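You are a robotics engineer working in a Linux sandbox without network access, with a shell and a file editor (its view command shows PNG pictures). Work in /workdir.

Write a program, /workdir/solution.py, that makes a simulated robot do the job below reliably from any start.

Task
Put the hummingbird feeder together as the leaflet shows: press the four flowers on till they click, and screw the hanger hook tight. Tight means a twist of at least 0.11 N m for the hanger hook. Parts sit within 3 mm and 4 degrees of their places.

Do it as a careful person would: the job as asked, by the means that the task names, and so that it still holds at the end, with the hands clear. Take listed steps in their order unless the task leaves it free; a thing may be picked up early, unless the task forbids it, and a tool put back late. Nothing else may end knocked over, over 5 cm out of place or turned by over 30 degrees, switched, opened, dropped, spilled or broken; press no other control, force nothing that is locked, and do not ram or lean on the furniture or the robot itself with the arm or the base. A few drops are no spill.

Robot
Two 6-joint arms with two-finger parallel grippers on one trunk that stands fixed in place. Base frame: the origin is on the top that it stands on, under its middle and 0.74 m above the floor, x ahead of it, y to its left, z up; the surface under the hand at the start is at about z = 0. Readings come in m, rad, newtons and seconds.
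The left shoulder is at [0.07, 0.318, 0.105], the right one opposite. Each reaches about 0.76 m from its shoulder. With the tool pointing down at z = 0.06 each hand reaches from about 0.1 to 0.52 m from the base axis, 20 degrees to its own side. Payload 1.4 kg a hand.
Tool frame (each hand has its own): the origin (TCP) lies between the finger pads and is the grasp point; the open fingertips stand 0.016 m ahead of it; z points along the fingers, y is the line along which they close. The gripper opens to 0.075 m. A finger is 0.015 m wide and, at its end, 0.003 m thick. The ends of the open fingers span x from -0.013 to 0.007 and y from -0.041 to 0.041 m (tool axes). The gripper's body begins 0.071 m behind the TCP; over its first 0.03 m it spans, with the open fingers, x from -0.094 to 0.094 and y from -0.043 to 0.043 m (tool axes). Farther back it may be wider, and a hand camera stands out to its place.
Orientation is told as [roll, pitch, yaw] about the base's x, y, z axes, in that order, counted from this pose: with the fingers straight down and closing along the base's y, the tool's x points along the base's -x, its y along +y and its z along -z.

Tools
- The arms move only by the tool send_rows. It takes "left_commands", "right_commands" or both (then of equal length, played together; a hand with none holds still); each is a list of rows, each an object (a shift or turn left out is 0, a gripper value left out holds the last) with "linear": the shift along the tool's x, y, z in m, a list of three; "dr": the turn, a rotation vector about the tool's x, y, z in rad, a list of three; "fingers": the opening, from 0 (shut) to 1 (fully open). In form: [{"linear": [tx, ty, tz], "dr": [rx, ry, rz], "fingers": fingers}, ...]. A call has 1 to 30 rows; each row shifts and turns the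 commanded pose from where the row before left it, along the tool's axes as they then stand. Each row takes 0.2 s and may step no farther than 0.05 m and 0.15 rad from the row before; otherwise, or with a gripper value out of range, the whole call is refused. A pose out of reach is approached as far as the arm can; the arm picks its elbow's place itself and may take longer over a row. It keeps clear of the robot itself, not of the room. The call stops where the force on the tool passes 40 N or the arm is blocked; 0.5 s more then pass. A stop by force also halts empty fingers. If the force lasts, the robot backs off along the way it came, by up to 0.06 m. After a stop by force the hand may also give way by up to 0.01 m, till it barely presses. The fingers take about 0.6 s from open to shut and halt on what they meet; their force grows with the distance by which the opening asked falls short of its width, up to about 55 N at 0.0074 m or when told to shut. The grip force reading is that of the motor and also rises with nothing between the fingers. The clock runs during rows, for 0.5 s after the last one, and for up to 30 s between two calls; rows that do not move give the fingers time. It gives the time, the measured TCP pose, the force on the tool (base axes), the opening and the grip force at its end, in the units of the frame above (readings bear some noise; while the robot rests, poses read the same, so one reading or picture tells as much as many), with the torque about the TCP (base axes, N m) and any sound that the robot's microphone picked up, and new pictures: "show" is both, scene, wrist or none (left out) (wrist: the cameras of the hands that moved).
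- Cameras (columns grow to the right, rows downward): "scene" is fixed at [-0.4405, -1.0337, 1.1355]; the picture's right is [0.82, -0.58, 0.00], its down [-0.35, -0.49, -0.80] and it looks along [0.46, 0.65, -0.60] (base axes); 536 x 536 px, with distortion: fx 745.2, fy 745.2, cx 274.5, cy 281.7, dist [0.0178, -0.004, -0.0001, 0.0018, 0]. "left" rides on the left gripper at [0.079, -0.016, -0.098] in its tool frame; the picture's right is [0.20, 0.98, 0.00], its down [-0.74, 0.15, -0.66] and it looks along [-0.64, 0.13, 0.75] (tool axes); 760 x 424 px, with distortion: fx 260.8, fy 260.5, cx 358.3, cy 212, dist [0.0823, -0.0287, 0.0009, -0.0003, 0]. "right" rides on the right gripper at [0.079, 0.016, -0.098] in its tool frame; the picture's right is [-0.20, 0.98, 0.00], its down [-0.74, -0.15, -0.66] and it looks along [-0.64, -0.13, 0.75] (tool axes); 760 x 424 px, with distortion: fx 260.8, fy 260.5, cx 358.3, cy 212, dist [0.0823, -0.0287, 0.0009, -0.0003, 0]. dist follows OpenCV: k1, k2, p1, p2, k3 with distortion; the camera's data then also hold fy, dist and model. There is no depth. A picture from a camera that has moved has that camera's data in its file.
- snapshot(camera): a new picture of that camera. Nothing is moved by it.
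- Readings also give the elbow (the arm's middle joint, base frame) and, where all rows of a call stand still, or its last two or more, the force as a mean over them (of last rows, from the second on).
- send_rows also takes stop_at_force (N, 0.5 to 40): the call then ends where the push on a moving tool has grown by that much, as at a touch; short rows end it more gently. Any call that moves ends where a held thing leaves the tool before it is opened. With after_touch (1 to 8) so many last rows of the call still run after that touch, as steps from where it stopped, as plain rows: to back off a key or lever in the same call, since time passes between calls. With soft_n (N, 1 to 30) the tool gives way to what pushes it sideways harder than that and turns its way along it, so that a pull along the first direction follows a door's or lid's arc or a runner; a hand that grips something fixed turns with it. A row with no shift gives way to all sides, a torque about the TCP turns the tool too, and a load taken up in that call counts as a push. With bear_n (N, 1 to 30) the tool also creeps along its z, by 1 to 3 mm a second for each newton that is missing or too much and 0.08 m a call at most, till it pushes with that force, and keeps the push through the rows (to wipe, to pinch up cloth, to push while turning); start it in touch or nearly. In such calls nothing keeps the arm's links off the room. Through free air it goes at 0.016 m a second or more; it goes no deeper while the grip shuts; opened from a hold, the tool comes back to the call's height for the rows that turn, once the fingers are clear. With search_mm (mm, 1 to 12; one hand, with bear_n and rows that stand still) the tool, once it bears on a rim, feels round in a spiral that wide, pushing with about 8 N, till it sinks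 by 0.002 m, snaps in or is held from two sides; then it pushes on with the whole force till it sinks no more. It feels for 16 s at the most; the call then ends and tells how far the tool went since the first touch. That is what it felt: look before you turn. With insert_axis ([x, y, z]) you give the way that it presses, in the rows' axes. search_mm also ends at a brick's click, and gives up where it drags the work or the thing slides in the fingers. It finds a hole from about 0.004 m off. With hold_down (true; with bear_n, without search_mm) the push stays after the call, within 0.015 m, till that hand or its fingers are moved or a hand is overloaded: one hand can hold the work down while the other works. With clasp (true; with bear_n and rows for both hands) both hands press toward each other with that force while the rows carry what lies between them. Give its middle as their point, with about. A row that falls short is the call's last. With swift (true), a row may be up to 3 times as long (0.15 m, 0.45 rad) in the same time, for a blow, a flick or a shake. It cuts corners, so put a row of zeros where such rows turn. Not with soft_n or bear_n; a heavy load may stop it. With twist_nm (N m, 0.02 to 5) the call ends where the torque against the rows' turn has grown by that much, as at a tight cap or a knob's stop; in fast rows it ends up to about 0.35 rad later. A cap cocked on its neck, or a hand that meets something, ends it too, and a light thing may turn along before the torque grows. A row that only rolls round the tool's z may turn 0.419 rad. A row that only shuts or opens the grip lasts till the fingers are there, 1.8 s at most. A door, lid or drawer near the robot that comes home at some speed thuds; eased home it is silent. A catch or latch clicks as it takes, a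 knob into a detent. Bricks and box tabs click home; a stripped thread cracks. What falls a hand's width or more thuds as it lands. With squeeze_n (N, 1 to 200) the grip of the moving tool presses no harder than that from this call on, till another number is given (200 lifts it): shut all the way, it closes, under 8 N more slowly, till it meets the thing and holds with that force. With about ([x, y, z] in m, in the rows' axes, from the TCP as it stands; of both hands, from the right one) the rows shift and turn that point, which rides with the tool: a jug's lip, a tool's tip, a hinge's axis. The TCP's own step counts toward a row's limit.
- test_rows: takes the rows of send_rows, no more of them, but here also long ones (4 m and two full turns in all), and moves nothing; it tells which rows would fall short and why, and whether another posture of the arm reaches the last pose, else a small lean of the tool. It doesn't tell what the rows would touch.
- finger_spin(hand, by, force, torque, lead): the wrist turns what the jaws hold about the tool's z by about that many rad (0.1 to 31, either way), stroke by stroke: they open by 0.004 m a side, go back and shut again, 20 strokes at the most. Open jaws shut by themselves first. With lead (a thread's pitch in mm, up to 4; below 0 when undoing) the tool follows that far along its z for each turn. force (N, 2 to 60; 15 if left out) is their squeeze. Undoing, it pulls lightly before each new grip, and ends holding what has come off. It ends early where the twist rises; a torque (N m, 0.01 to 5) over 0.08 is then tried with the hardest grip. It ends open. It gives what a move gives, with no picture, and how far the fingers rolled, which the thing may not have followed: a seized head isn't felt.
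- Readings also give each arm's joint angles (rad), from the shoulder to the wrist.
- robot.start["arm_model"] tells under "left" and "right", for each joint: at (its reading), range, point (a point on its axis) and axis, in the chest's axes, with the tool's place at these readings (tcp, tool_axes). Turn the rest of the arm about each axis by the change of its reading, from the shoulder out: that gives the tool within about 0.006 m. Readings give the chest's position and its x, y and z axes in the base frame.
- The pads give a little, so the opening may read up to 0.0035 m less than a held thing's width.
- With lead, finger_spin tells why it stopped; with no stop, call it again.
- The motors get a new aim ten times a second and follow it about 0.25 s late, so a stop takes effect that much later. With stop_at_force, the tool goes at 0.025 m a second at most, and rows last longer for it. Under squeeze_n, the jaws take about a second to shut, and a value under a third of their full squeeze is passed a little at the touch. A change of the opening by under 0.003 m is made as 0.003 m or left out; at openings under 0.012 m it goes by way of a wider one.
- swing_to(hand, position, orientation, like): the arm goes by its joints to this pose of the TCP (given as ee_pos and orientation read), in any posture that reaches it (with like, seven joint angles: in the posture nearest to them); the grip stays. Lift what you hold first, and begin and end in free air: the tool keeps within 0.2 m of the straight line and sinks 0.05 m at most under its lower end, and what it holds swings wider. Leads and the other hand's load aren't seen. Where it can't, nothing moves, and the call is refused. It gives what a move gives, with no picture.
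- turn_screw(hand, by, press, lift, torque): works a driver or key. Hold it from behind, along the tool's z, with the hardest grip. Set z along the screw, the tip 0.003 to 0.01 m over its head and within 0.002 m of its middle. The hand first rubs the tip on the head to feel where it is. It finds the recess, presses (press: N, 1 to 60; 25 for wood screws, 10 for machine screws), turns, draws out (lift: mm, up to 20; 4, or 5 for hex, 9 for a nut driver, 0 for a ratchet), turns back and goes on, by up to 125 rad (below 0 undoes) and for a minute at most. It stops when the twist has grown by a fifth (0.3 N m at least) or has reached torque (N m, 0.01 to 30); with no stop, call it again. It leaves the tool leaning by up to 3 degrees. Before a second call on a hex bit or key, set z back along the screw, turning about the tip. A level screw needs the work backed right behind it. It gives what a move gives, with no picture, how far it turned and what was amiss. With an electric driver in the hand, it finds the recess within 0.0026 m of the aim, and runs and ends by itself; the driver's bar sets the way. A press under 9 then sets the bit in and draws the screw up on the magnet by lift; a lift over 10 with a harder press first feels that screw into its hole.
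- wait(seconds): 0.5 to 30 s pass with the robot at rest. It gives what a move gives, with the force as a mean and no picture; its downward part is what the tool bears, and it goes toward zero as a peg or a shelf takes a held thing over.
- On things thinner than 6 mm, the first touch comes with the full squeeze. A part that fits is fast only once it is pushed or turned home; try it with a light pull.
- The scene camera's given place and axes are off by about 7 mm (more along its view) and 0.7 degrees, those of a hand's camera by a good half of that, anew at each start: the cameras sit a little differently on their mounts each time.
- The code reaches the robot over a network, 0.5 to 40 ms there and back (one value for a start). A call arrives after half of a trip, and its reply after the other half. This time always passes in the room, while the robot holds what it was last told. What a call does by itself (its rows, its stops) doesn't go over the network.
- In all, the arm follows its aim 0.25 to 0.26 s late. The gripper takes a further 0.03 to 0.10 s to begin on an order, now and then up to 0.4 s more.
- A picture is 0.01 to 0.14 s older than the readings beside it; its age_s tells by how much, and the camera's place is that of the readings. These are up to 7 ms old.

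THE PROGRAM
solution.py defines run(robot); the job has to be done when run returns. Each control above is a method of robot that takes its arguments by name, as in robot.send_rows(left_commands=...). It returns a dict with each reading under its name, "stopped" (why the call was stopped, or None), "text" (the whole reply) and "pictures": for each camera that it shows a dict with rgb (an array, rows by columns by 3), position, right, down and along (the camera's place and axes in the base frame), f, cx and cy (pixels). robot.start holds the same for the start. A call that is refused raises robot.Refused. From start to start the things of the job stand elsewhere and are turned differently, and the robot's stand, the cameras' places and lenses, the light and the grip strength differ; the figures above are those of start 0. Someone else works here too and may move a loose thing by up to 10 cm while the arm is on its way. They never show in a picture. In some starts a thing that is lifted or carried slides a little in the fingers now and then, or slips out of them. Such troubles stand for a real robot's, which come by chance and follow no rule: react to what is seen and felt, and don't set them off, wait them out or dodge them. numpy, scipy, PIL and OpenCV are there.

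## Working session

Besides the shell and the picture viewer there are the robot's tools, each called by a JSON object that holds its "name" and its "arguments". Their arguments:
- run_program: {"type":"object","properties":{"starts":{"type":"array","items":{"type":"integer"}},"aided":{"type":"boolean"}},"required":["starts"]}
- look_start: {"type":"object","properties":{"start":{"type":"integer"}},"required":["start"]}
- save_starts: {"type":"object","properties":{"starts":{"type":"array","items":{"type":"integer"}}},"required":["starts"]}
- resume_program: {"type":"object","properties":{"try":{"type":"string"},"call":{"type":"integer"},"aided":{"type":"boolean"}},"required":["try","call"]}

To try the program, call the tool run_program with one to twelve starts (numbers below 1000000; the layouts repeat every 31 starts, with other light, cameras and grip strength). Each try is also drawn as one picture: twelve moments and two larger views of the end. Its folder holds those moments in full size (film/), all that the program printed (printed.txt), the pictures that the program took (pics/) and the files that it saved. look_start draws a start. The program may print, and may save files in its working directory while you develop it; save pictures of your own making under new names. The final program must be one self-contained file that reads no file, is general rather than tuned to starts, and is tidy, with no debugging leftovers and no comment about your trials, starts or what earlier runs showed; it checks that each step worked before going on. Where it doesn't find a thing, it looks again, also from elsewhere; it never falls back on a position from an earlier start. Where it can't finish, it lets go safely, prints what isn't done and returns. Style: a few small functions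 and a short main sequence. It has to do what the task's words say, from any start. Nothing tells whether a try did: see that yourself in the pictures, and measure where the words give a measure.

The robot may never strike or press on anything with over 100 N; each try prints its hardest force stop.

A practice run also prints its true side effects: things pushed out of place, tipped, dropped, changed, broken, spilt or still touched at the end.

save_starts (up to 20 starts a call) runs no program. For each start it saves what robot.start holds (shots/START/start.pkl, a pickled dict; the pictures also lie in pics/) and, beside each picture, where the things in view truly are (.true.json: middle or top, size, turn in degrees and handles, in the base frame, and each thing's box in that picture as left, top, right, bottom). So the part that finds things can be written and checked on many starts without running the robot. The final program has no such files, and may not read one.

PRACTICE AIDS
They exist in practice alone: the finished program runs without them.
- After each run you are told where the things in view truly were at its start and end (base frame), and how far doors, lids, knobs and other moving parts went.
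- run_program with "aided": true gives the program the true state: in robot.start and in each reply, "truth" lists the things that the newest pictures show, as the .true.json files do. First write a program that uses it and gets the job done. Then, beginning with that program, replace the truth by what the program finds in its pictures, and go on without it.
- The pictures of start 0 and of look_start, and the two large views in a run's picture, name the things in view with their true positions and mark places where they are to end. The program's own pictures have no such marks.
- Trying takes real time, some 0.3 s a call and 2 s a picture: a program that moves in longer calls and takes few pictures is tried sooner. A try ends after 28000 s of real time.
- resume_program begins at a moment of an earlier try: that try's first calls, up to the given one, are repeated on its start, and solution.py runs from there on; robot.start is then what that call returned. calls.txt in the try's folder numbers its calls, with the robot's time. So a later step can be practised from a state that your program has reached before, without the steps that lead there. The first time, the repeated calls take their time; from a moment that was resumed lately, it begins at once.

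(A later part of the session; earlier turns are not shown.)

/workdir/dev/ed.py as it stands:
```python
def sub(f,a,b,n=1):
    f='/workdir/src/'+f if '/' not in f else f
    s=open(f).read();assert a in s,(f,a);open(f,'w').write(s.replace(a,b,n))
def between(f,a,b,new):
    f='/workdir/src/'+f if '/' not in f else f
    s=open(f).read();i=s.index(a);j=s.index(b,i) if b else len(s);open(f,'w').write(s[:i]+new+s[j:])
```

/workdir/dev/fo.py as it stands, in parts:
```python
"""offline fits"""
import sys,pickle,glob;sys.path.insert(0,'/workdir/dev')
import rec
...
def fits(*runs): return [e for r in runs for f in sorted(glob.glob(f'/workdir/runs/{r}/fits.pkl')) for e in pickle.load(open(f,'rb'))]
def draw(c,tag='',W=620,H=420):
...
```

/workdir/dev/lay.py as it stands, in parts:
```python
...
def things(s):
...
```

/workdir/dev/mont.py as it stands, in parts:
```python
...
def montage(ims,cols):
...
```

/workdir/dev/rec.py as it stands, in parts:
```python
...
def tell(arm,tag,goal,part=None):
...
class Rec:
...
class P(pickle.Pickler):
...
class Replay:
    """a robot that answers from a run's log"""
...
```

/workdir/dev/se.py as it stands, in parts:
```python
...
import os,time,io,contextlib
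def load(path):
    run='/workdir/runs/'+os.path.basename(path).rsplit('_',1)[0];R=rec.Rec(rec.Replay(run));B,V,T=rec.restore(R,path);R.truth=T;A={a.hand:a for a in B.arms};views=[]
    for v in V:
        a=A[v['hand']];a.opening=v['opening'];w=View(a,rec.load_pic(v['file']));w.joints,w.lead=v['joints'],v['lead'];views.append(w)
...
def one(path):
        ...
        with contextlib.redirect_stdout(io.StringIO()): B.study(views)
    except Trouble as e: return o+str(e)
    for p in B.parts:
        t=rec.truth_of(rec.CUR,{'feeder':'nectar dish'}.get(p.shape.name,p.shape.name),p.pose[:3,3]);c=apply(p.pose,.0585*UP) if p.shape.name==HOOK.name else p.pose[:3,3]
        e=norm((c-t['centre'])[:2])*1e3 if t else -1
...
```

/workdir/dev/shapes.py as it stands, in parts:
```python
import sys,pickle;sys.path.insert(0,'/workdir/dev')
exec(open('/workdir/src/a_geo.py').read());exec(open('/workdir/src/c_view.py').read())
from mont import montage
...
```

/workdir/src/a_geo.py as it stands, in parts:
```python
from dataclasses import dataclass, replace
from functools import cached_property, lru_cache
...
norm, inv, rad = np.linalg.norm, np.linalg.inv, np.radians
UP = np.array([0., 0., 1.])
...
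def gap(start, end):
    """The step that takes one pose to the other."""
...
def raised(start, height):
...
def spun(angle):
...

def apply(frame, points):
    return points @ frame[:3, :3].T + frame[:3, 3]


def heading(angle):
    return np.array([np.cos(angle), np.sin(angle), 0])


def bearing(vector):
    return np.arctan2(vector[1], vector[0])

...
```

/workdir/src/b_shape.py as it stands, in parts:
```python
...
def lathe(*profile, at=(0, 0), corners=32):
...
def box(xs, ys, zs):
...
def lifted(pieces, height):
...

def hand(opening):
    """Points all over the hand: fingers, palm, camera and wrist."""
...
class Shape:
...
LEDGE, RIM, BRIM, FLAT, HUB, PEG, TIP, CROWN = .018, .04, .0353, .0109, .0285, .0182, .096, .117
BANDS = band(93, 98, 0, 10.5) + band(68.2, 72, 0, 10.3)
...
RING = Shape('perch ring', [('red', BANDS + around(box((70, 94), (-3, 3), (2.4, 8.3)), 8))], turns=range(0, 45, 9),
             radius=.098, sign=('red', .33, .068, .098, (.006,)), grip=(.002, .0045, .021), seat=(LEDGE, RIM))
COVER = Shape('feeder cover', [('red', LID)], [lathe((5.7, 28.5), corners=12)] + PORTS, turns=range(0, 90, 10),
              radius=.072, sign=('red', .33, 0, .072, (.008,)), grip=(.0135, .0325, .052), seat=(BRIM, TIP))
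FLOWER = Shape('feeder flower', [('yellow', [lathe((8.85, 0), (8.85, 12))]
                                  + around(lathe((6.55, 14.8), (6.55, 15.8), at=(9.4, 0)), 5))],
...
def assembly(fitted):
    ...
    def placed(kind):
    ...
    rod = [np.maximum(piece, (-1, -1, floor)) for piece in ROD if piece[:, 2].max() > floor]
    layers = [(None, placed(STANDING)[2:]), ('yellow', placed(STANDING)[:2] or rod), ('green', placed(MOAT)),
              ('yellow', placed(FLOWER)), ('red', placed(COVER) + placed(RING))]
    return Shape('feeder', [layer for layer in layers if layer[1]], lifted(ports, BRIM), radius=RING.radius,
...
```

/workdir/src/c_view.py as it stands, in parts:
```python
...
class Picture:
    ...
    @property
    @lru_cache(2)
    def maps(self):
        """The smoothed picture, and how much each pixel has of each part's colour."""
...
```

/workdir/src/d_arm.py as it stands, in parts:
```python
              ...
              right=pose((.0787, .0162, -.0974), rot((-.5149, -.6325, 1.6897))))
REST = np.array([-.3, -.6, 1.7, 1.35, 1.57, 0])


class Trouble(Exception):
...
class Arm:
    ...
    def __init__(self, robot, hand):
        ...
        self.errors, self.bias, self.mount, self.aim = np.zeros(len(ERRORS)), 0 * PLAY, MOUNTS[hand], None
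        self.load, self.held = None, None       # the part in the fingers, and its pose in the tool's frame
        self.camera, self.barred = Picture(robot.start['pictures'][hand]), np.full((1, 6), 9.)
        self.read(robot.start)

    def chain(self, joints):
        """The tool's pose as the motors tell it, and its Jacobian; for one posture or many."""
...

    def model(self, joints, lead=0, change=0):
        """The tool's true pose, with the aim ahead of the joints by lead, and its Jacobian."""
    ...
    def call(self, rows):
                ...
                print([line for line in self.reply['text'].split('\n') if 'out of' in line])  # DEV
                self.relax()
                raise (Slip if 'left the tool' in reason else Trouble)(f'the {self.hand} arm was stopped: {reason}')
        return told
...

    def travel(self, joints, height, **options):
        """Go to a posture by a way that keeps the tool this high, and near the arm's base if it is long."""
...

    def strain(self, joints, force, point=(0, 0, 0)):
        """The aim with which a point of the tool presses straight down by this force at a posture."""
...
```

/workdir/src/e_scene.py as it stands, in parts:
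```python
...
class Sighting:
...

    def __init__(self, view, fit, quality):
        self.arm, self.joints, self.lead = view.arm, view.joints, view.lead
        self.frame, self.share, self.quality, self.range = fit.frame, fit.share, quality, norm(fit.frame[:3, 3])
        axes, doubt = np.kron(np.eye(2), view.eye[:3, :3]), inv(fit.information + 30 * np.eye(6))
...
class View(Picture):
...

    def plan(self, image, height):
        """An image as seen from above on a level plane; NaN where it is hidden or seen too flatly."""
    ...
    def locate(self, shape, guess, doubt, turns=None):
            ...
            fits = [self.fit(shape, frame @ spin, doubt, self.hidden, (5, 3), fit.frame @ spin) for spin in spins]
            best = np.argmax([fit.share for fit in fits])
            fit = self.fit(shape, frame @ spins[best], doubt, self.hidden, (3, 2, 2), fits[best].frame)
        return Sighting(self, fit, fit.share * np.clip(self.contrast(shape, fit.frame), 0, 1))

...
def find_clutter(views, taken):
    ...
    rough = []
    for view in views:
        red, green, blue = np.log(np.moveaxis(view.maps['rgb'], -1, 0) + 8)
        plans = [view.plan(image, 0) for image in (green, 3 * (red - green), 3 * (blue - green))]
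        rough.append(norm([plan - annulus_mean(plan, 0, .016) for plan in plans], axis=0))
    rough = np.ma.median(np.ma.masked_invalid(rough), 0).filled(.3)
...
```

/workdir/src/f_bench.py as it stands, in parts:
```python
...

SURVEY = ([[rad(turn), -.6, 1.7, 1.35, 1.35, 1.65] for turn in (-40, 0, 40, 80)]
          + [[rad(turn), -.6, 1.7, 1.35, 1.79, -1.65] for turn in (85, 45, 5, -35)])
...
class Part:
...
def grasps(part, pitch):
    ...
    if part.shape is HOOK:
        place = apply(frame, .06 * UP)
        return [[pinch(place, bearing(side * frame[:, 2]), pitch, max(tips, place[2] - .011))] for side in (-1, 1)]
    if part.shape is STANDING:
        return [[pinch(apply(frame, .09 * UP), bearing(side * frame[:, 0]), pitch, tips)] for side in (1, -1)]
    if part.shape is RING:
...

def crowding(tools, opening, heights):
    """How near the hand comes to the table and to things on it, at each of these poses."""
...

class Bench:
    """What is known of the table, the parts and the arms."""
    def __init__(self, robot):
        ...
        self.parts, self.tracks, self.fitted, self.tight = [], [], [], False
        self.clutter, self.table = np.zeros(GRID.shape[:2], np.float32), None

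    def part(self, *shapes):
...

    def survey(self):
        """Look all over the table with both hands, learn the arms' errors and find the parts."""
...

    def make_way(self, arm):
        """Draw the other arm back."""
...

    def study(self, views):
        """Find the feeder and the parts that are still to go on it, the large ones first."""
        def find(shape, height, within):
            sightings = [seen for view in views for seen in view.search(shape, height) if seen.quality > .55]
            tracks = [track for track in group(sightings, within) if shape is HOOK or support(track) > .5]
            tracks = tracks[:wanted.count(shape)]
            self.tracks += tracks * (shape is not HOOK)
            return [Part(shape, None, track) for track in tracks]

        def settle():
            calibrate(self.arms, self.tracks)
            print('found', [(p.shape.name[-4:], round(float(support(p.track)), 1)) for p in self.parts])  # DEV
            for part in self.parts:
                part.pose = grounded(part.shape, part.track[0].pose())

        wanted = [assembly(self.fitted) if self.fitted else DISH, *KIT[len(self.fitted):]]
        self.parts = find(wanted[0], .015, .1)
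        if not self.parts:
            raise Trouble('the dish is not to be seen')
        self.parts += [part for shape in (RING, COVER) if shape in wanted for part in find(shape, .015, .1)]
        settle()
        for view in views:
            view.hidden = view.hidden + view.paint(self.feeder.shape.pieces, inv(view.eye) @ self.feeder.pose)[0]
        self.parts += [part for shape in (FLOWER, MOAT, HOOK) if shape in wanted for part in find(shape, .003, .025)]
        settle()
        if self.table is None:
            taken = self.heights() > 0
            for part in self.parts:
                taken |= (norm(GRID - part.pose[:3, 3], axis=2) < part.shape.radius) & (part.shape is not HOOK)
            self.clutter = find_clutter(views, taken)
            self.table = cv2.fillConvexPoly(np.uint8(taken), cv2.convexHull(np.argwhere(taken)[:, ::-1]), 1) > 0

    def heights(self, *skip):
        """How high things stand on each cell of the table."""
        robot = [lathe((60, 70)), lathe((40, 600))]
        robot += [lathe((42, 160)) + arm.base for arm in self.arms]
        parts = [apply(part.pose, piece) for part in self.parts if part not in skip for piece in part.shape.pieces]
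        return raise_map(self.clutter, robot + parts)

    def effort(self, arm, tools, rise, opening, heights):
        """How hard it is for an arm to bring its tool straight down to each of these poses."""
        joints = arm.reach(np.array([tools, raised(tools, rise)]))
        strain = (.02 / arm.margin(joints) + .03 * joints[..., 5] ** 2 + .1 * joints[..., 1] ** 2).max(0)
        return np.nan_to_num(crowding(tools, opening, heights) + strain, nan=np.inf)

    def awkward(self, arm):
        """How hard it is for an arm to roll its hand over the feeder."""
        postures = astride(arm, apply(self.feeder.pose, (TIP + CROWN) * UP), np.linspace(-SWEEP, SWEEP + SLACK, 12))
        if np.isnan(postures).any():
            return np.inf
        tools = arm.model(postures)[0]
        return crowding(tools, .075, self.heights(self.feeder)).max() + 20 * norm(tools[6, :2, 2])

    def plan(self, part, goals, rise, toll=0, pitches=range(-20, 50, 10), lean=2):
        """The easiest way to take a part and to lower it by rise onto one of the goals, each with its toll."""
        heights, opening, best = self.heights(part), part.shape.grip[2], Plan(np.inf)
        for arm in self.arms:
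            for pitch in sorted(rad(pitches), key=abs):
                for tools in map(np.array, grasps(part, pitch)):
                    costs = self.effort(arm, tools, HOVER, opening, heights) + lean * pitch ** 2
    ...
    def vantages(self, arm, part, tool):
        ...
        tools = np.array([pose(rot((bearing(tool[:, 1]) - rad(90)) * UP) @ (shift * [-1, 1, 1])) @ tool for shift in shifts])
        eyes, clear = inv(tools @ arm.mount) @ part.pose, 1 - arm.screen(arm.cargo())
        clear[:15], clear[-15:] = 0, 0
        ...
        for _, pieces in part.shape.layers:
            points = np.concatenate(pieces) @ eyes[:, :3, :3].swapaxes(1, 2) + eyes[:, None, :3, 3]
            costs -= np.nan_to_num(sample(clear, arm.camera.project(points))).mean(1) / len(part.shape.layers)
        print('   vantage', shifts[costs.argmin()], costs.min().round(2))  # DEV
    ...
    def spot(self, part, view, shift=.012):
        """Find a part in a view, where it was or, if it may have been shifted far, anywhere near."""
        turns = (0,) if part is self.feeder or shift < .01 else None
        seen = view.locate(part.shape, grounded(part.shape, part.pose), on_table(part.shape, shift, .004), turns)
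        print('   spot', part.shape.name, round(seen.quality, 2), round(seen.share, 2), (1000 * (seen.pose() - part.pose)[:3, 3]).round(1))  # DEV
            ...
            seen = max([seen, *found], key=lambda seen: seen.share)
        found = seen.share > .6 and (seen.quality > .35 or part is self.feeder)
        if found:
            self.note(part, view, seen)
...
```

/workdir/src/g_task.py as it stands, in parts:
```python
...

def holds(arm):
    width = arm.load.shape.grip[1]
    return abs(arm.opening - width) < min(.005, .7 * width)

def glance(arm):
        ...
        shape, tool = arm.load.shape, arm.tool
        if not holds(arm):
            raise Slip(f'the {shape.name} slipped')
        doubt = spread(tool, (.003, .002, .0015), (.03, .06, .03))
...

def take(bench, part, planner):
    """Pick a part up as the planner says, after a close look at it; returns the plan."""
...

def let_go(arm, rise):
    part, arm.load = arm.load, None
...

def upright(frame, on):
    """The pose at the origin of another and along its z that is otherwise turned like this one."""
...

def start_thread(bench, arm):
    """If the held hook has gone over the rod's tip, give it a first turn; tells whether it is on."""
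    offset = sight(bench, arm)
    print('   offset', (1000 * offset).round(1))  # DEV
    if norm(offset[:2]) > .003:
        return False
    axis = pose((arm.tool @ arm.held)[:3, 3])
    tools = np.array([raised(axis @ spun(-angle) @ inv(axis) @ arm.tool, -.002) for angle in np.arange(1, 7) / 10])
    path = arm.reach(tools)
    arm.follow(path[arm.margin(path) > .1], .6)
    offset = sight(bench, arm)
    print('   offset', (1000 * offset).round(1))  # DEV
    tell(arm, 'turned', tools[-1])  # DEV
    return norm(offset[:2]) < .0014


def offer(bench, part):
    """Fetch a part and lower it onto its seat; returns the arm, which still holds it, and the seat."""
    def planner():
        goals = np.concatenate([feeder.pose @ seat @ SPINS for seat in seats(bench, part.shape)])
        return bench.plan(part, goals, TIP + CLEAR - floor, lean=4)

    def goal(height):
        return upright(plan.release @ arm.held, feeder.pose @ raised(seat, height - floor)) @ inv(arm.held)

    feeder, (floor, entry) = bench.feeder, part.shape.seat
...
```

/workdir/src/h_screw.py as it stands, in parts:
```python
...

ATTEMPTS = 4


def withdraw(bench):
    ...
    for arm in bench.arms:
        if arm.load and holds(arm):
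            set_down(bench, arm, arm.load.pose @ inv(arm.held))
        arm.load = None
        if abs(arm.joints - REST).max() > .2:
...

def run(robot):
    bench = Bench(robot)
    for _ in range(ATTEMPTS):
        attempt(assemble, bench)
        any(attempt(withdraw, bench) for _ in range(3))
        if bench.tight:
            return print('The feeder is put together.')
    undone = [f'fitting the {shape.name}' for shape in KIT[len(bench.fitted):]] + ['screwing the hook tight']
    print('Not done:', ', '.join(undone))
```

```bash
cd /workdir && cp -r src /tmp/src_026 && python - <<'E'
import sys;sys.path.insert(0,'/workdir/dev')
from ed import *
# --- geometry helpers
sub('a_geo.py','''def apply(frame, points):
    return points @ frame[:3, :3].T + frame[:3, 3]
''','''def apply(frame, points):
    """Points given in a frame, or in each of several frames, as seen from outside it."""
    return points @ frame[..., :3, :3].swapaxes(-1, -2) + (frame[:, None] if frame.ndim > 2 else frame)[..., :3, 3]


def from_bar(points, start, end):
    """How far points lie from the straight bar between two places."""
    way, bar = points - start, np.subtract(end, start)
    return norm(way - np.clip((way * bar).sum(-1) / (bar * bar).sum(-1), 0, 1)[..., None] * bar, axis=-1)
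''')
sub('b_shape.py','''def hand(opening):''','''@lru_cache
def hand(opening):''')
sub('b_shape.py','''    layers = [(None, placed(STANDING)[2:]), ('yellow', placed(STANDING)[:2] or rod), ('green', placed(MOAT)),
              ('yellow', placed(FLOWER)), ('red', placed(COVER) + placed(RING))]''',
'''    layers = [(None, placed(STANDING)[2:]), ('yellow', placed(STANDING)[:2] or rod), ('green', placed(MOAT)),
              ('yellow', placed(FLOWER)), ('red', placed(COVER) + lifted(BANDS, LEDGE) if covered else placed(RING))]''')
# --- arm
between('d_arm.py','    def chain(self, joints):','    def model(self','''    def links(self, joints):
        """The tool's pose as the motors tell it, and each joint's axis and place; for one posture or many."""
        angles = (joints - self.zero)[..., None, None]
        frames = np.eye(4) + np.sin(angles) * self.twists + (1 - np.cos(angles)) * (self.twists @ self.twists)
        for k in range(1, 6):
            frames[..., k, :, :] = frames[..., k - 1, :, :] @ frames[..., k, :, :]
        axes, points = ((frames[..., :3, :3] @ x[..., None])[..., 0] for x in (self.axes, self.points))
        return frames[..., 5, :, :] @ self.end, axes, points + frames[..., :3, 3]

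    def chain(self, joints):
        """The tool's pose as the motors tell it, and its Jacobian."""
        tool, axes, points = self.links(joints)
        return tool, np.concatenate([np.cross(axes, tool[..., None, :3, 3] - points), axes], -1).swapaxes(-1, -2)

    def wrist(self, joints):
        """Points all over the wrist and the forearm's end, at each of some postures."""
        points = self.links(joints)[2]
        points[:, 2] += .7 * (points[:, 3] - points[:, 2])
        return (points[:, 2:, None] + lathe((0, -42), (30, -30), (42, 0), corners=6)).reshape(len(joints), -1, 3)

    def cramp(self, joints, points):
        """By how much points of the tool come too near the mast and the arm itself, at each of some postures."""
        tools, _, places = self.links(joints)
        bars = [*MAST, (self.base + (0, -.08, .03), self.base + (0, .08, .03), .058), (places[:, 1:2], places[:, 2:3], .054)]
        return np.max([np.maximum(radius - from_bar(apply(tools, points), a, b).min(1), 0) for a, b, radius in bars], 0)

''')
sub('d_arm.py','''REST = np.array([-.3, -.6, 1.7, 1.35, 1.57, 0])
''','''REST = np.array([-.3, -.6, 1.7, 1.35, 1.57, 0])
MAST = [((0, 0, 0), (0, 0, .025), .065), ((.05, 0, 0), (-.18, 0, .6), .03)]     # ends, and radius with a margin
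''')
sub('d_arm.py','''                self.relax()
                raise (Slip''','''                if "robot's body" in self.reply['text']:
                    self.barred = np.r_[self.barred, [self.aim]]
                self.relax()
                raise (Slip''')
between('d_arm.py','    def travel(self, joints','    def strain','''    def route(self, joints, height, near):
        """A path to a posture that keeps the tool this high, and this near the arm's base if it is long."""
        def climb(posture):
            way = self.model(posture)[0][:3, 3] - self.base
            radius, top = np.hypot(*way[:2]), max(way[2], height)
            return [np.r_[radius, bearing(way), way[2], posture],
                    np.r_[radius - .3 * (top - way[2]) * (radius > .4), bearing(way), top, posture],
                    np.r_[min(max(radius, .2), near), bearing(way), top, posture]]

        corners = climb(self.joints) + climb(joints)[::-1]
        if abs(corners[0][1] - corners[-1][1]) < .45 and near > .3:
            del corners[2:4]
        stops = np.concatenate([np.linspace(a, b, 9)[1:] for a, b in zip(corners, corners[1:])])
        goals = np.array([pose(self.base + r * heading(angle) + z * UP) for r, angle, z in stops[:, :3]])
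        path = stops[:, 3:]
        for _ in range(4):
            wrist = np.clip(stops[:, 4:7].sum(1) - path[:, 1:3].sum(1), -1.45, 1.45)
            path = self.invert(self.model, goals, np.c_[path[:, :3], wrist, path[:, 4:]], 3)
        return np.array([*path[self.margin(path) > .02], joints])

    def travel(self, joints, height, **options):
        """Go to a posture by the first route that keeps the hand and its load clear of the robot."""
        points = np.concatenate([hand(.075), *self.cargo()])
        paths = [self.route(joints, height + more, near) for more in (0, .08) for near in (.34, .22, .15)]
        print('   routes', [round(self.cramp(path, points).sum(), 3) for path in paths])  # DEV
        self.follow(min(paths, key=lambda path: round(self.cramp(path, points).sum(), 2)), **options)

''')
sub('d_arm.py','''        self.load, self.held = None, None       # the part in the fingers, and its pose in the tool's frame
''','''        self.load, self.held = None, None       # the part in the fingers, and its pose in the tool's frame
        self.source = None                      # the tool's pose where that part was taken
''')
# --- scene
sub('e_scene.py','''            best = np.argmax([fit.share for fit in fits])''','''            best = np.argmax([fit.share + .015 * (fit is fits[0]) for fit in fits])''')
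# --- bench
between('f_bench.py','def crowding(','class Bench','''def crowding(points, heights):
    """How near each of these sets of points comes to the table and to things on it."""
    near = sum(weight * np.maximum(np.nanmax(on_grid(grown(heights, cells), points) - points[..., 2], 1), 0)
               for cells, weight in ((0, 60), (2, 20), (5, 5)))
    return near + 1000 * np.maximum(.001 - points[..., 2].min(1), 0)


''')
between('f_bench.py','    def heights(self','    def plan(self','''    def heights(self, *skip):
        """How high things stand on each cell of the table."""
        robot = [lathe((50, 300))] + [box((-37, 37), (-109, 109), (70,)) + arm.base for arm in self.arms]
        parts = [apply(part.pose, piece) for part in self.parts if part not in skip for piece in part.shape.pieces]
        return raise_map(self.clutter, robot + parts)

    def effort(self, arm, tools, rise, opening, heights):
        """How hard it is for an arm to bring its tool straight down to each of these poses."""
        joints, costs = arm.reach(np.array([tools, raised(tools, rise)])), np.full(len(tools), np.inf)
        able = np.isfinite(joints).all((0, 2))
        if able.any():
            joints, points = joints[:, able], hand(opening)
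            costs[able] = (crowding(np.concatenate([apply(tools[able], points), arm.wrist(joints[0])], 1), heights)
                           + 100 * np.maximum(*(arm.cramp(postures, points) for postures in joints))
                           + (.02 / arm.margin(joints) + .03 * joints[..., 5] ** 2 + .1 * joints[..., 1] ** 2).max(0))
        return costs

    def awkward(self, arm):
        """How hard it is for an arm to roll its hand over the feeder."""
        postures = astride(arm, apply(self.feeder.pose, (TIP + CROWN) * UP), np.linspace(-SWEEP, SWEEP + SLACK, 12))
        if np.isnan(postures).any():
            return np.inf
        tools = arm.model(postures)[0]
        costs = crowding(apply(tools, hand(.075)), self.heights(self.feeder)) + 100 * arm.cramp(postures, hand(.075))
        return costs.max() + 20 * norm(tools[6, :2, 2])

''')
sub('f_bench.py','''        eyes, clear = inv(tools @ arm.mount) @ part.pose''','''        eyes, clear = inv(tools @ arm.mount) @ part.pose''')
sub('f_bench.py','''            points = np.concatenate(pieces) @ eyes[:, :3, :3].swapaxes(1, 2) + eyes[:, None, :3, 3]
            costs -= np.nan_to_num(sample(clear, arm.camera.project(points))).mean(1) / len(part.shape.layers)''',
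'''            pixels = arm.camera.project(apply(eyes, np.concatenate(pieces)))
            costs -= np.nan_to_num(sample(clear, pixels)).mean(1) / len(part.shape.layers)''')
sub('f_bench.py','''        turns = (0,) if part is self.feeder or shift < .01 else None
''','''        turns = (0,) if shift < .01 else None
''')
sub('f_bench.py','''        found = seen.share > .6 and (seen.quality > .35 or part is self.feeder)
''','''        found = seen.share > (.5 if part is self.feeder else .6) and seen.quality > .3
''')
E
cat > /tmp/g.py <<'E'
import sys;sys.path.insert(0,'/workdir/dev')
from fo import *
R=rec.Rec(rec.Replay('/workdir/runs/026_start4'));B=Bench(R);a=B.arms[0]
for q in([0,-.1,1.2,1.4,1.35,1.65],[0,-.1,1.2,1.4,1.79,-1.65],[0,0,1.1,1.45,1.35,1.65],[0,0,1.1,1.45,1.79,-1.65],[0,0,1.1,1.45,1.57,1.65],[0,0,1.1,1.45,1.57,-1.65],[0,0,1.1,1.45,1.57,-1.9]):
    T=a.chain(np.array(q,float))[0];E=T@a.mount;P=apply(T,hand(.075));print(q,'tool',(T[:3,3]-a.base).round(2),'cam',(E[:3,3]-a.base).round(2),'dir',E[:3,2].round(2),'low',P[:,2].min().round(2),'far',norm((P-a.base)[:,:2],axis=1).max().round(2))
from lay import things
for s in range(31):
    for t in things(s):
        if 'leaflet' in t['name']: print(s,t['centre'],t['size'],t['foot_top_z'],end='; ')
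E
python /tmp/g.py | cut -c1-900
```

```text
[0, -0.1, 1.2, 1.4, 1.35, 1.65] tool [ 0.32 -0.08  0.35] cam [ 0.27 -0.13  0.46] dir [ 0.38  0.45 -0.81] low 0.32 far 0.37
[0, -0.1, 1.2, 1.4, 1.79, -1.65] tool [0.32 0.08 0.35] cam [0.25 0.14 0.44] dir [ 0.59 -0.47 -0.65] low 0.32 far 0.37
[0, 0, 1.1, 1.45, 1.35, 1.65] tool [ 0.34 -0.08  0.35] cam [ 0.3  -0.13  0.45] dir [ 0.33  0.45 -0.83] low 0.31 far 0.39
[0, 0, 1.1, 1.45, 1.79, -1.65] tool [0.34 0.08 0.35] cam [0.27 0.14 0.44] dir [ 0.56 -0.47 -0.68] low 0.31 far 0.39
[0, 0, 1.1, 1.45, 1.57, 1.65] tool [ 0.35 -0.04  0.34] cam [ 0.31 -0.12  0.43] dir [ 0.27  0.63 -0.73] low 0.3 far 0.39
[0, 0, 1.1, 1.45, 1.57, -1.65] tool [0.35 0.04 0.34] cam [0.29 0.12 0.41] dir [ 0.49 -0.65 -0.58] low 0.3 far 0.39
[0, 0, 1.1, 1.45, 1.57, -1.9] tool [0.36 0.04 0.34] cam [0.31 0.12 0.43] dir [ 0.35 -0.65 -0.67] low 0.31 far 0.4
1 [0.594, 0.099, 0.133] [0.42, 0.193, 0.265] [0.0, 0.265]; 2 [0.581, 0.257, 0.133] [0.42, 0.193, 0.265] [0.0, 0.265]; 3 [0.582, -0.003, 0.133] [0.42, 0.193, 0.265] [0.0, 0.265]; 5 [0.609, 0.304, 0.133] [0.42, 0.193, 0.265] [0.0, 0.265]; 6 [0.572, 0.263, 0.133] [0.42, 0.193, 0.265] [0.0, 0.265]; 7 [0.609, 0.191, 0.133] [0.42, 0.193, 0.265] [0.0, 0.265]; 8 [0.588, 0.326, 0.133] [0.42, 0.193, 0.265] [0.0, 0.265]; 9 [0.588, 0.019, 0.133] [0.42, 0.193, 0.265] [0.0, 0.265]; 10 [0.557, 0.374, 0.133] [0.42, 0.193, 0.265] [0.0, 0.265]; 11 [0.592, 0.3, 0.133] [0.42, 0.193, 0.265] [0.0, 0.265]; 12 [0.621, 0.044, 0.133] [0.42, 0.193, 0.265] [0.0, 0.265]; 13 [0.579, 0.258, 0.133] [0.42, 0.193, 0.265] [0.0, 0.265]; 14 [0.613, 0.316, 0.133] [0.42, 0.193, 0.265] [0.0, 0.265]; 15 [0.592, 0.329, 0.133] [0.42, 0.193, 0.265] [0.0, 0.265]; 16 [0.643, 0.051, 0.133] [0.42, 0.193, 0.265] [0.0, 0.265]; 19 [0.614
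```

```bash
cd /workdir && python - <<'E'
import sys;sys.path.insert(0,'/workdir/dev')
from ed import *
sub('e_scene.py','''    def __init__(self, view, fit, quality):
        self.arm, self.joints, self.lead = view.arm, view.joints, view.lead
''','''    def __init__(self, view, shape, fit, quality):
        self.arm, self.joints, self.lead, self.shape = view.arm, view.joints, view.lead, shape
''')
sub('e_scene.py','Sighting(self, fit, fit.share','Sighting(self, shape, fit, fit.share')
between('f_bench.py','SURVEY = (','KIT =','''SWEEPS = [[[rad(turn + more), *lift, 1.35, 1.65] for turn in (-40, 0, 40, 80)]
          + [[rad(turn + more), *lift, 1.79, -1.65] for turn in (85, 45, 5, -35)]
          for more, *lift in ((0, -.6, 1.7, 1.35), (-20, 0, 1.1, 1.45))]       # near the arm's base, and farther out
''')
between('f_bench.py','    def survey(self):','    def make_way','''    def sweep(self, arm, postures):
        """Views from these postures, which also show where the camera sits on the hand."""
        views = []
        for posture in postures:
            arm.follow([posture], 1.3)
            views.append(View(arm))
        arm.follow([REST], 1.3)
        arm.mount = find_mount(views)
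        for view in views:
            view.hidden = arm.screen()
        return views

    def survey(self):
        """Look all over the table with both hands, and again from elsewhere if a part is not found."""
        views, tracks = [], self.tracks
        for arm in self.arms:
            arm.relax()
            arm.follow([np.r_[arm.joints[0], REST[1:]]])
        for postures in SWEEPS:
            views += [view for arm in self.arms for view in self.sweep(arm, postures)]
            self.tracks = [*tracks]
            self.study(views)
            if len(self.parts) + len(self.fitted) > len(KIT):
                break
        if not self.parts:
            raise Trouble('the dish is not to be seen')
        taken = self.heights(clutter=False) > 0
        for part in self.parts:
            taken |= (norm(GRID - part.pose[:3, 3], axis=2) < part.shape.radius) & (part.shape is not HOOK)
        self.clutter = find_clutter(views, taken)
        self.table = cv2.fillConvexPoly(np.uint8(taken), cv2.convexHull(np.argwhere(taken | self.table)[:, ::-1]), 1) > 0

''')
sub('f_bench.py','np.float32), None\n','np.float32), False\n')
between('f_bench.py','    def study(self','    def effort','''    def study(self, views):
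        """Find the feeder and the parts that are still to go on it, the large ones first; learn the arms' errors."""
        def find(kind, height, within):
            sightings = [seen for view in views for shape in [kind] + [STANDING] * (kind is HOOK)
                         for seen in view.search(shape, height) if seen.quality > .55]
            tracks = [track for track in group(sightings, within) if kind is HOOK or support(track) > .3]
            tracks = tracks[:wanted.count(kind)]
            self.tracks += tracks * (kind is not HOOK)
            return [Part(track[0].shape, None, track) for track in tracks]

        def settle():
            calibrate(self.arms, self.tracks)
            print('found', [(p.shape.name[-4:], round(float(support(p.track)), 1)) for p in self.parts])  # DEV
            for part in self.parts:
                part.pose = grounded(part.shape, part.track[0].pose())

        wanted = [assembly(self.fitted) if self.fitted else DISH, *KIT[len(self.fitted):]]
        self.parts = find(wanted[0], .015, .1)
        if not self.parts:
            return
        self.parts += [part for kind in (RING, COVER) if kind in wanted for part in find(kind, .015, .1)]
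        settle()
        for view in views:
            view.cover = view.paint(self.feeder.shape.pieces, inv(view.eye) @ self.feeder.pose)[0]
        self.parts += [part for kind in (FLOWER, MOAT, HOOK) if kind in wanted for part in find(kind, .003, .025)]
        settle()

    def heights(self, *skip, clutter=True):
        """How high things stand on each cell of the table."""
        robot = [lathe((50, 300))] + [box((-37, 37), (-109, 109), (70,)) + arm.base for arm in self.arms]
        parts = [apply(part.pose, piece) for part in self.parts if part not in skip for piece in part.shape.pieces]
        return raise_map(self.clutter * clutter, robot + parts)

''')
sub('f_bench.py','''        for view in views:
            view.cover = view.paint(self.feeder.shape.pieces, inv(view.eye) @ self.feeder.pose)[0]
        self.parts += [part for kind in (FLOWER, MOAT, HOOK) if kind in wanted for part in find(kind, .003, .025)]
''','''        views = [copy(view) for view in views]
        for view in views:
            view.hidden = view.hidden + view.paint(self.feeder.shape.pieces, inv(view.eye) @ self.feeder.pose)[0]
        self.parts += [part for kind in (FLOWER, MOAT, HOOK) if kind in wanted for part in find(kind, .003, .025)]
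''')
sub('a_geo.py','from dataclasses','from copy import copy\nfrom dataclasses')
sub('f_bench.py','''        place = apply(frame, .06 * UP)
        return [[pinch(place, bearing(side * frame[:, 2]), pitch, max(tips, place[2] - .011))] for side in (-1, 1)]
''','''        return [[pinch(place, bearing(side * frame[:, 2]), pitch, max(tips, place[2] - .011))]
                for place in apply(frame, np.outer((.06, .075, .045), UP)) for side in (-1, 1)]
''')
# --- task
between('g_task.py','def take(bench','def let_go','''def seize(arm, part, grasp):
    """Shut the fingers on a part and lift it; tells whether it came along."""
    arm.move(raised(grasp, .04), opening=part.shape.grip[2])
    if lower(arm, grasp, 0, .017)[2] < .004 or lower(arm, grasp, .003)[2] < .011:
        arm.grip(0)
    tell(arm, 'shut', grasp, part)  # DEV
    if holds(arm, part):
        arm.load, arm.held, arm.source, part.track = part, inv(arm.tool) @ part.pose, arm.tool, []
    else:
        arm.grip(part.shape.grip[2])
    arm.move(raised(grasp, HOVER))
    return arm.load is part


def take(bench, part, planner):
    """Pick a part up as the planner says, after a close look at it; returns the plan."""
    for _ in range(8):
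        plan = planner()
        if plan.arm is None:
            raise Trouble(f'the {part.shape.name} is out of reach')
        arm = plan.arm
        print(' take', part.shape.name, arm.hand, 'cost %.2f pitch %.0f' % (plan.cost, np.degrees(plan.pitch)), arm.reach(plan.grasp).round(2))  # DEV
        bench.make_way(arm)
        if all(map(arm.allows, arm.reach(np.array([plan.grasp, plan.release])))):
            look(bench, arm, part, raised(plan.grasp, HOVER))
            grasp = nearest(np.concatenate(grasps(part, plan.pitch)), plan.grasp)
            if norm(gap(grasp, plan.grasp)[:3]) < .025 and seize(arm, part, grasp):
                return plan
    raise Trouble(f'there is no way to take the {part.shape.name}')


''')
sub('g_task.py','''def holds(arm):
    width = arm.load.shape.grip[1]
''','''def holds(arm, part):
    width = part.shape.grip[1]
''')
sub('g_task.py','if not holds(arm):\n            raise Slip','if not holds(arm, arm.load):\n            raise Slip')
between('g_task.py','def start_thread','def offer','''def start_thread(bench, arm):
    """Give the held hook a first turn on the rod; tells whether a light pull then takes the feeder along."""
    feeder, offset = bench.feeder, sight(bench, arm)
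    print('   offset', (1000 * offset).round(1))  # DEV
    if norm(offset[:2]) > .004:
        return False
    axis = pose((arm.tool @ arm.held)[:3, 3])
    path = arm.reach(np.array([raised(axis @ spun(-angle) @ inv(axis) @ arm.tool, -.002) for angle in TWIRL]))
    arm.follow(path[arm.margin(path) > .1], .6)
    sight(bench, arm)
    tool = arm.tool
    tell(arm, 'turned', tool)  # DEV
    arm.move(raised(tool, .012), .4)
    view = glance(arm)
    seen = max((view.locate(feeder.shape, guess, on_table(feeder.shape, .003, .003), (0,))
                for guess in (feeder.pose, arm.tool @ inv(tool) @ feeder.pose)), key=lambda seen: seen.share)
    rise = gap(feeder.pose, seen.pose())[2]
    tell(arm, 'pulled %.1f rise %.1f share %.2f' % (1000 * gap(tool, arm.tool)[2], 1000 * rise, seen.share), tool)  # DEV
    if rise < gap(tool, arm.tool)[2] / 2:
        return False
    lower(arm, tool, .002)
    return True


''')
sub('g_task.py','''def upright(frame, on):''','''TWIRL = np.linspace(.1, .7, 7)       # the hook's first turn, in rad


def upright(frame, on):''')
sub('h_screw.py','''        if arm.load and holds(arm):
            set_down(bench, arm, arm.load.pose @ inv(arm.held))
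''','''        if arm.load and holds(arm, arm.load):
            arm.barred = arm.barred[:1]
            set_down(bench, arm, arm.source)
''')
between('h_screw.py','def run(robot):','    undone','''def run(robot):
    bench, stages = Bench(robot), []
    while stages.count(len(bench.fitted)) < ATTEMPTS:
        attempt(assemble, bench)
        any(attempt(withdraw, bench) for _ in range(3))
        if bench.tight:
            return print('The feeder is put together.')
        stages.append(len(bench.fitted))
''')
sub('h_screw.py','ATTEMPTS = 4\n','ATTEMPTS = 4        # at any one stage of the job\n')
E
sed -i 's/def load(path):/def load(path):\n    /' dev/se.py; python - <<'E'
s=open('/workdir/dev/se.py').read().replace("def load(path):\n    \n","def load(path):\n").replace("    except Trouble as e: return o+str(e)\n","    except Trouble as e: return o+str(e)\n    if not B.parts: return o+'NO DISH'\n")
open('/workdir/dev/se.py','w').write(s)
E
time python dev/se.py 11_ t2_ t3_ t4_ t5_4 t5_5 t1_5 t6_5 t8_4 t9_3 t10_2
```

```text
026_10_230 n2 feeder 3.2/5 moat 1.1/11 hook 0.3/302  19s
026_11_303 n5 yaw13 feeder 2.2/12 moat 1.8/14 hook 0.3/11  18s
026_11_560 n8 yaw10 feeder 1.3/10  5s
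026_11_64 n0 dish 5.2/12 ring 2.3/13 cover 6.5/11 flower 6.2/11 flower 4.8/12 flower 3.1/12 moat 0.9/13 STAND 0.4/554  18s
026_1_530 n7 yaw29 feeder 0.7/26 MISS ['hook'] 10s
026_2_143 n0 dish 4.2/11 ring 3.5/8 cover 5.1/19 flower 3.6/16 flower 2.0/16 flower 1.7/19 moat 2.7/9 hook 1.1/10  19s
026_2_371 n3 yaw11 feeder 2.9/9 flower 3.8/15 flower 1.0/18 moat 2.2/11 hook 1.6/12  18s
026_2_66 n0 dish 3.6/11 ring 2.4/10 cover 5.4/16 flower 3.6/16 flower 1.4/15 flower 1.0/18 moat 1.1/13 hook 1.4/9  19s
026_2_706 n3 yaw12 feeder 2.9/11 flower 4.1/14 flower 1.4/18 moat 2.3/10 hook 1.8/13  18s
026_3_345 n5 yaw17 feeder 1.4/17 flower 4.7/17 moat 3.0/13 hook 0.2/17  15s
026_3_66 n0 dish 3.2/16 ring 1.8/19 cover 7.8/16 flower 7.1/16 flower 4.0/15 flower 2.7/17 flower 2.5/16 moat 2.8/11 hook 0.2/15  17s
026_4_353 n6 yaw17 feeder 2.1/16 moat 3.5/16 hook 1.6/17  16s
026_4_423 n6 yaw17 feeder 2.5/16 moat 3.4/14 hook 1.5/15  16s
026_4_497 n6 yaw17 feeder 2.4/16 moat 3.6/16 hook 1.8/17  16s
026_4_65 n0 dish 4.1/18 ring 3.1/19 cover 5.4/18 flower 6.2/18 flower 3.5/17 flower 2.2/13 flower 1.4/15 moat 2.6/14 hook 1.6/20  22s
026_5_402 n7 yaw19 feeder 0.5/15 hook 0.2/31  8s
026_5_508 n7 NO DISH
026_5_570 n7 yaw17 feeder 0.6/12 hook 2.2/14  8s
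026_6_545 n7 yaw16 feeder 0.3/13 hook 0.2/492  9s
026_8_456 n7 yaw13 feeder 0.6/11 MISS ['hook'] 9s
026_9_317 n5 yaw9 feeder 1.8/8 moat 1.6/16 hook 0.4/389  17s
real	3m25.417s
user	5m2.843s
sys	0m1.485s
```

```bash
cd /workdir && cat > /tmp/g.py <<'E'
import sys;sys.path.insert(0,'/workdir/dev')
from se import *
ims=[]
for f in sys.argv[1:]:
    B,views,T=load(f'/tmp/sv/{f}.pkl');out=[]
    with contextlib.redirect_stdout(io.StringIO()): B.study(views)
    t=[t for t in T if t['name']==HOOK.name][0]
    for v in views:
      v.hidden = v.hidden + v.paint(B.feeder.shape.pieces, inv(v.eye) @ B.feeder.pose)[0]
      for S in(HOOK,STANDING):
        for s in v.search(S):
            if s.quality>.45:
                e=norm((apply(s.pose(),.0585*UP)-t['centre'])[:2]);v.fit(S,s.frame,np.eye(6)*1e-8,v.hidden,(2,));out.append((s.quality,e,draw(v,'%s%.2f %.2f r%.1f e%.0f n%d'%('S' if S is STANDING else 'H',s.share,s.quality,s.range,e*1e3,len(v.dev_rows)),230,230)))
    out.sort(key=lambda x:-x[0]);print(f,[(round(a,2),round(b,2)) for a,b,_ in out]);row=[cv2.copyMakeBorder(o[2],0,230-o[2].shape[0],0,230-o[2].shape[1],0) for o in out[:6]];ims+=row+[np.zeros((230,230,3),np.uint8)]*(6-len(row))
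cv2.imwrite('/tmp/m.png',montage(ims,6))
E
python /tmp/g.py 026_start10_230 026_start11_64 026_start6_545 026_start9_317
```

```text
026_start10_230 [(0.71, 0.61), (0.64, 0.61), (0.62, 0.02), (0.59, 0.3), (0.59, 0.38), (0.54, 0.01), (0.52, 0.93), (0.52, 0.01), (0.51, 0.22), (0.5, 1.02), (0.49, 1.06), (0.45, 1.11)]
026_start11_64 [(0.68, 0.55), (0.66, 0.01), (0.6, 1.16), (0.56, 0.55), (0.56, 0.35), (0.54, 0.51), (0.53, 0.55), (0.52, 0.7), (0.5, 0.32), (0.45, 0.61)]
026_start6_545 [(0.62, 0.49), (0.62, 0.19), (0.58, 0.19), (0.52, 0.45), (0.51, 0.17), (0.51, 0.93), (0.5, 0.71)]
026_start9_317 [(0.67, 0.62), (0.62, 0.04), (0.52, 0.98), (0.49, 0.45), (0.46, 0.39)]
```

View /tmp/m.png

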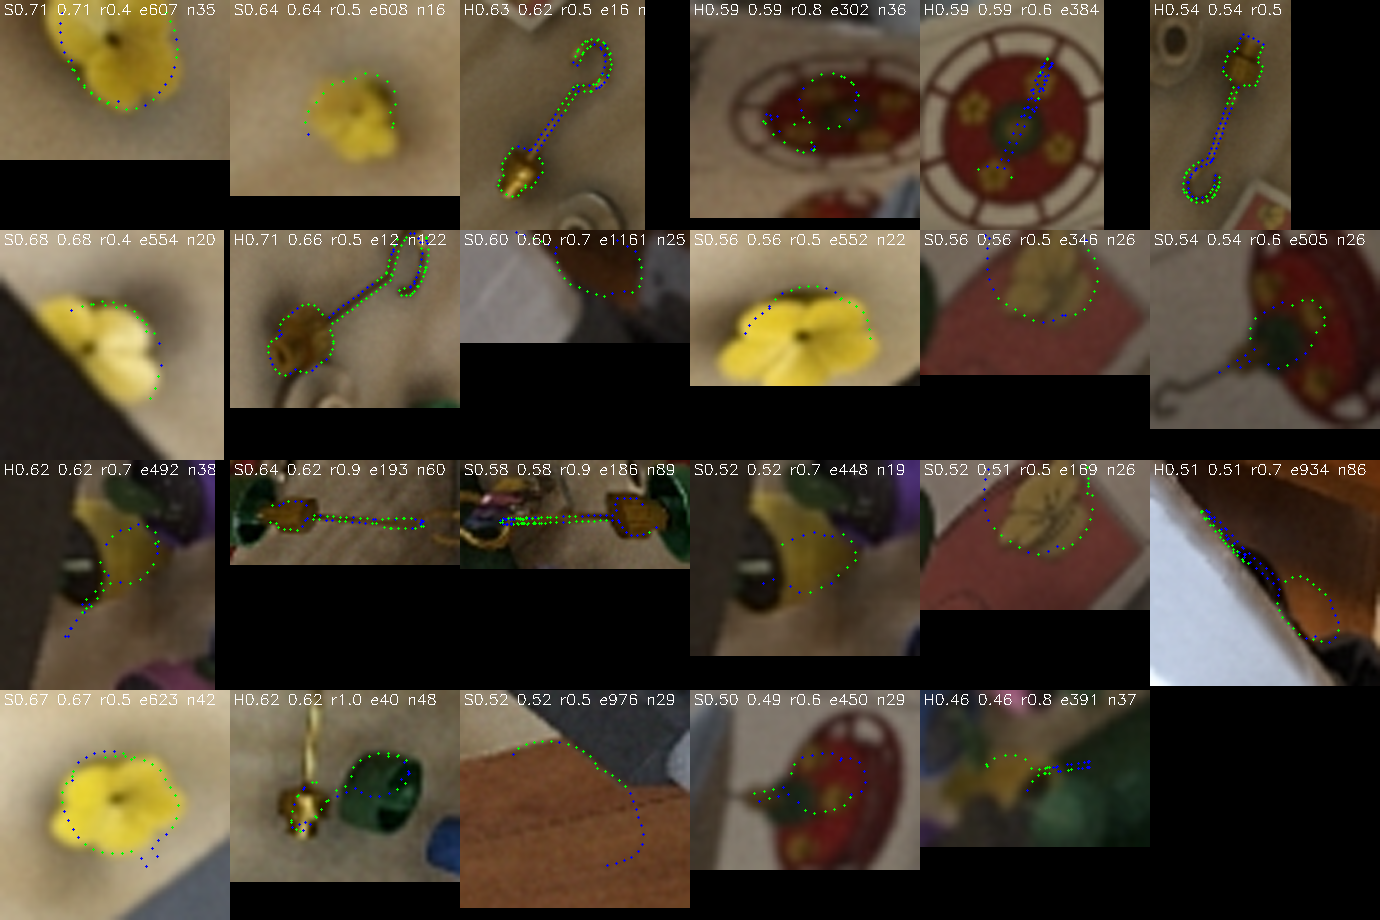

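```bash
cd /workdir && cat > /tmp/g.py <<'E'
import sys;sys.path.insert(0,'/workdir/dev')
from se import *
ims=[]
for f in sys.argv[1:]:
    B,views,T=load(f'/tmp/sv/{f}.pkl');S=assembly(B.fitted);out=[];t=[t for t in T if t['name']==DISH.name][0];c=np.array(t['centre'])*[1,1,0]
    for v in views:
        p=apply(inv(v.eye),c);uv=v.project(p)
        if p[2]>0 and 0<uv[0]<760 and 0<uv[1]<424:
            q=max([s.quality for s in v.search(S,.015)]+[0]);s=v.locate(S,pose(c),on_table(S,.012,.015))
            v.fit(S,s.frame,np.eye(6)*1e-8,v.hidden,(2,));out.append((s.share,s.quality,q,draw(v,'%s %.2f %.2f (%.2f) r%.2f'%(f[9:],s.share,s.quality,q,s.range),350,300)))
    out.sort(key=lambda x:-x[0]);print(f,[np.round(o[:3],2) for o in out]);ims+=[cv2.copyMakeBorder(o[3],0,300-o[3].shape[0],0,350-o[3].shape[1],0) for o in out[:4]]
cv2.imwrite('/tmp/m.png',montage(ims,4))
E
python /tmp/g.py 026_start5_508 026_start6_545 026_start8_456
```

```text
Traceback (most recent call last):
  File "/tmp/g.py", line 10, in <module>
    v.fit(S,s.frame,np.eye(6)*1e-8,v.hidden,(2,));out.append((s.share,s.quality,q,draw(v,'%s %.2f %.2f (%.2f) r%.2f'%(f[9:],s.share,s.quality,q,s.range),350,300)))
                                                                                  ~~~~^^^^^^^^^^^^^^^^^^^^^^^^^^^^^^^^^^^^^^^^^^^^^^^^^^^^^^^^^^^^^^^^^^^^^^^^^^^
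  File "/workdir/dev/fo.py", line 13, in draw
    R=c.dev_rows;uv=R[:,6:8];b=np.array([*np.maximum(uv.min(0)-12,0),*(uv.max(0)+12)]).astype(int)
                                                     ~~~~~~^^^
ValueError: zero-size array to reduction operation minimum which has no identity
```

View /tmp/m.png

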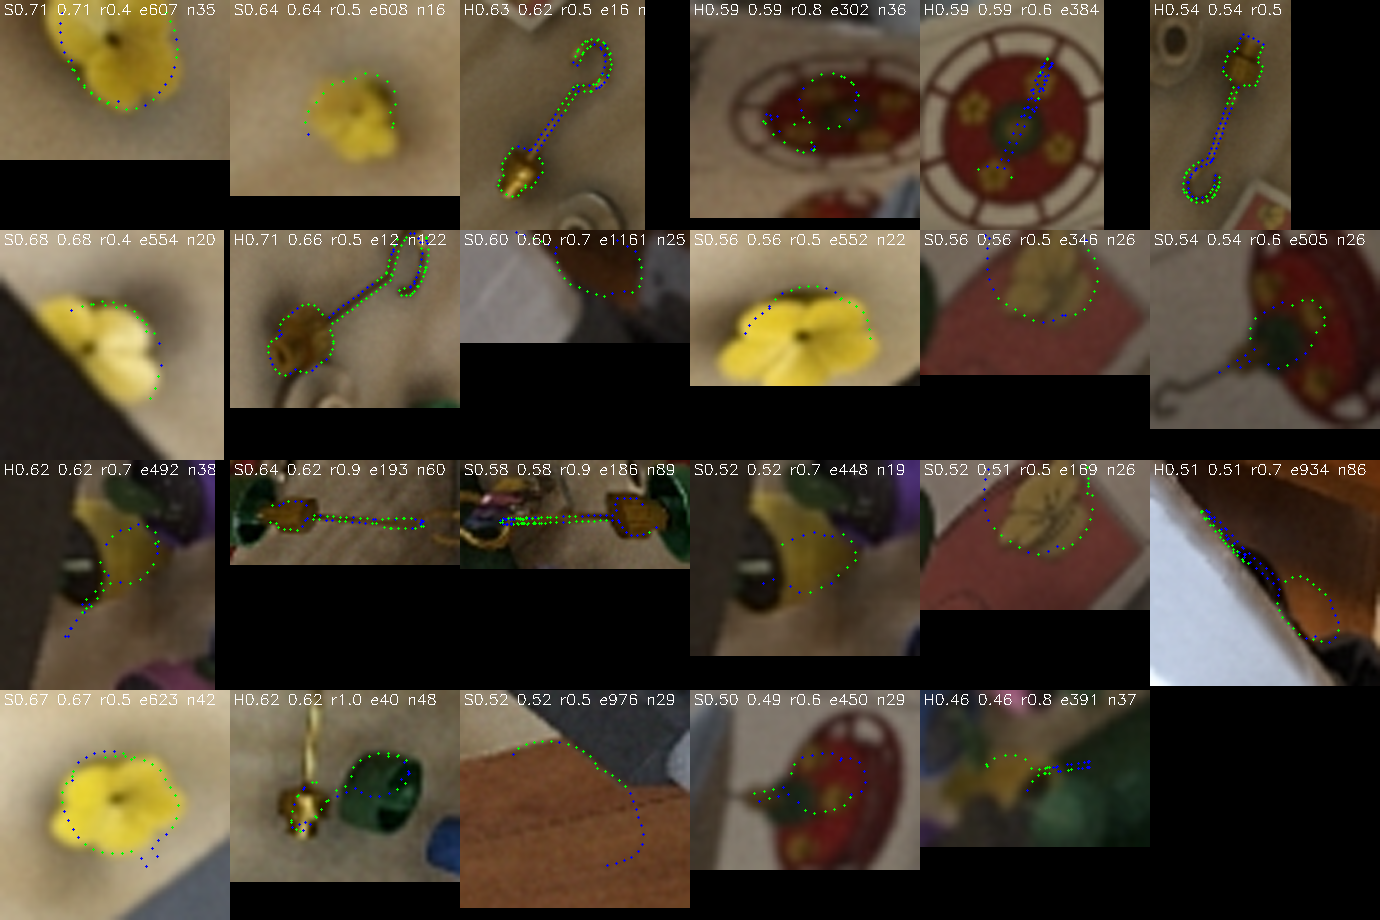

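```bash
cd /workdir && sed -i 's/^    R=c.dev_rows;uv=R\[:,6:8\];b=/    if not len(c.dev_rows): return np.zeros((9,9,3),np.uint8)\n    R=c.dev_rows;uv=R[:,6:8];b=/' dev/fo.py && python /tmp/g.py 026_start5_508 026_start6_545 026_start8_456
```

```text
026_start5_508 [array([0.82, 0.82, 0.  ]), array([0.81, 0.81, 0.04]), array([0.79, 0.79, 0.11]), array([0.77, 0.77, 0.01]), array([0.77, 0.77, 0.  ]), array([0.74, 0.74, 0.02]), array([0.68, 0.68, 0.01]), array([0.67, 0.67, 0.68]), array([0., 0., 0.]), array([0, 0, 0])]
026_start6_545 [array([0.78, 0.78, 0.77]), array([0.78, 0.78, 0.24]), array([0.77, 0.77, 0.  ]), array([0.76, 0.76, 0.2 ]), array([0.75, 0.75, 0.02]), array([0.75, 0.75, 0.01]), array([0.63, 0.63, 0.01]), array([0., 0., 0.]), array([0, 0, 0])]
026_start8_456 [array([0.85, 0.85, 0.09]), array([0.81, 0.81, 0.8 ]), array([0.74, 0.74, 0.02]), array([0.71, 0.71, 0.03]), array([0.7, 0.7, 0. ]), array([0.69, 0.69, 0.66]), array([0.62, 0.62, 0.  ]), array([0.59, 0.59, 0.02]), array([0, 0, 0]), array([0, 0, 0])]
```

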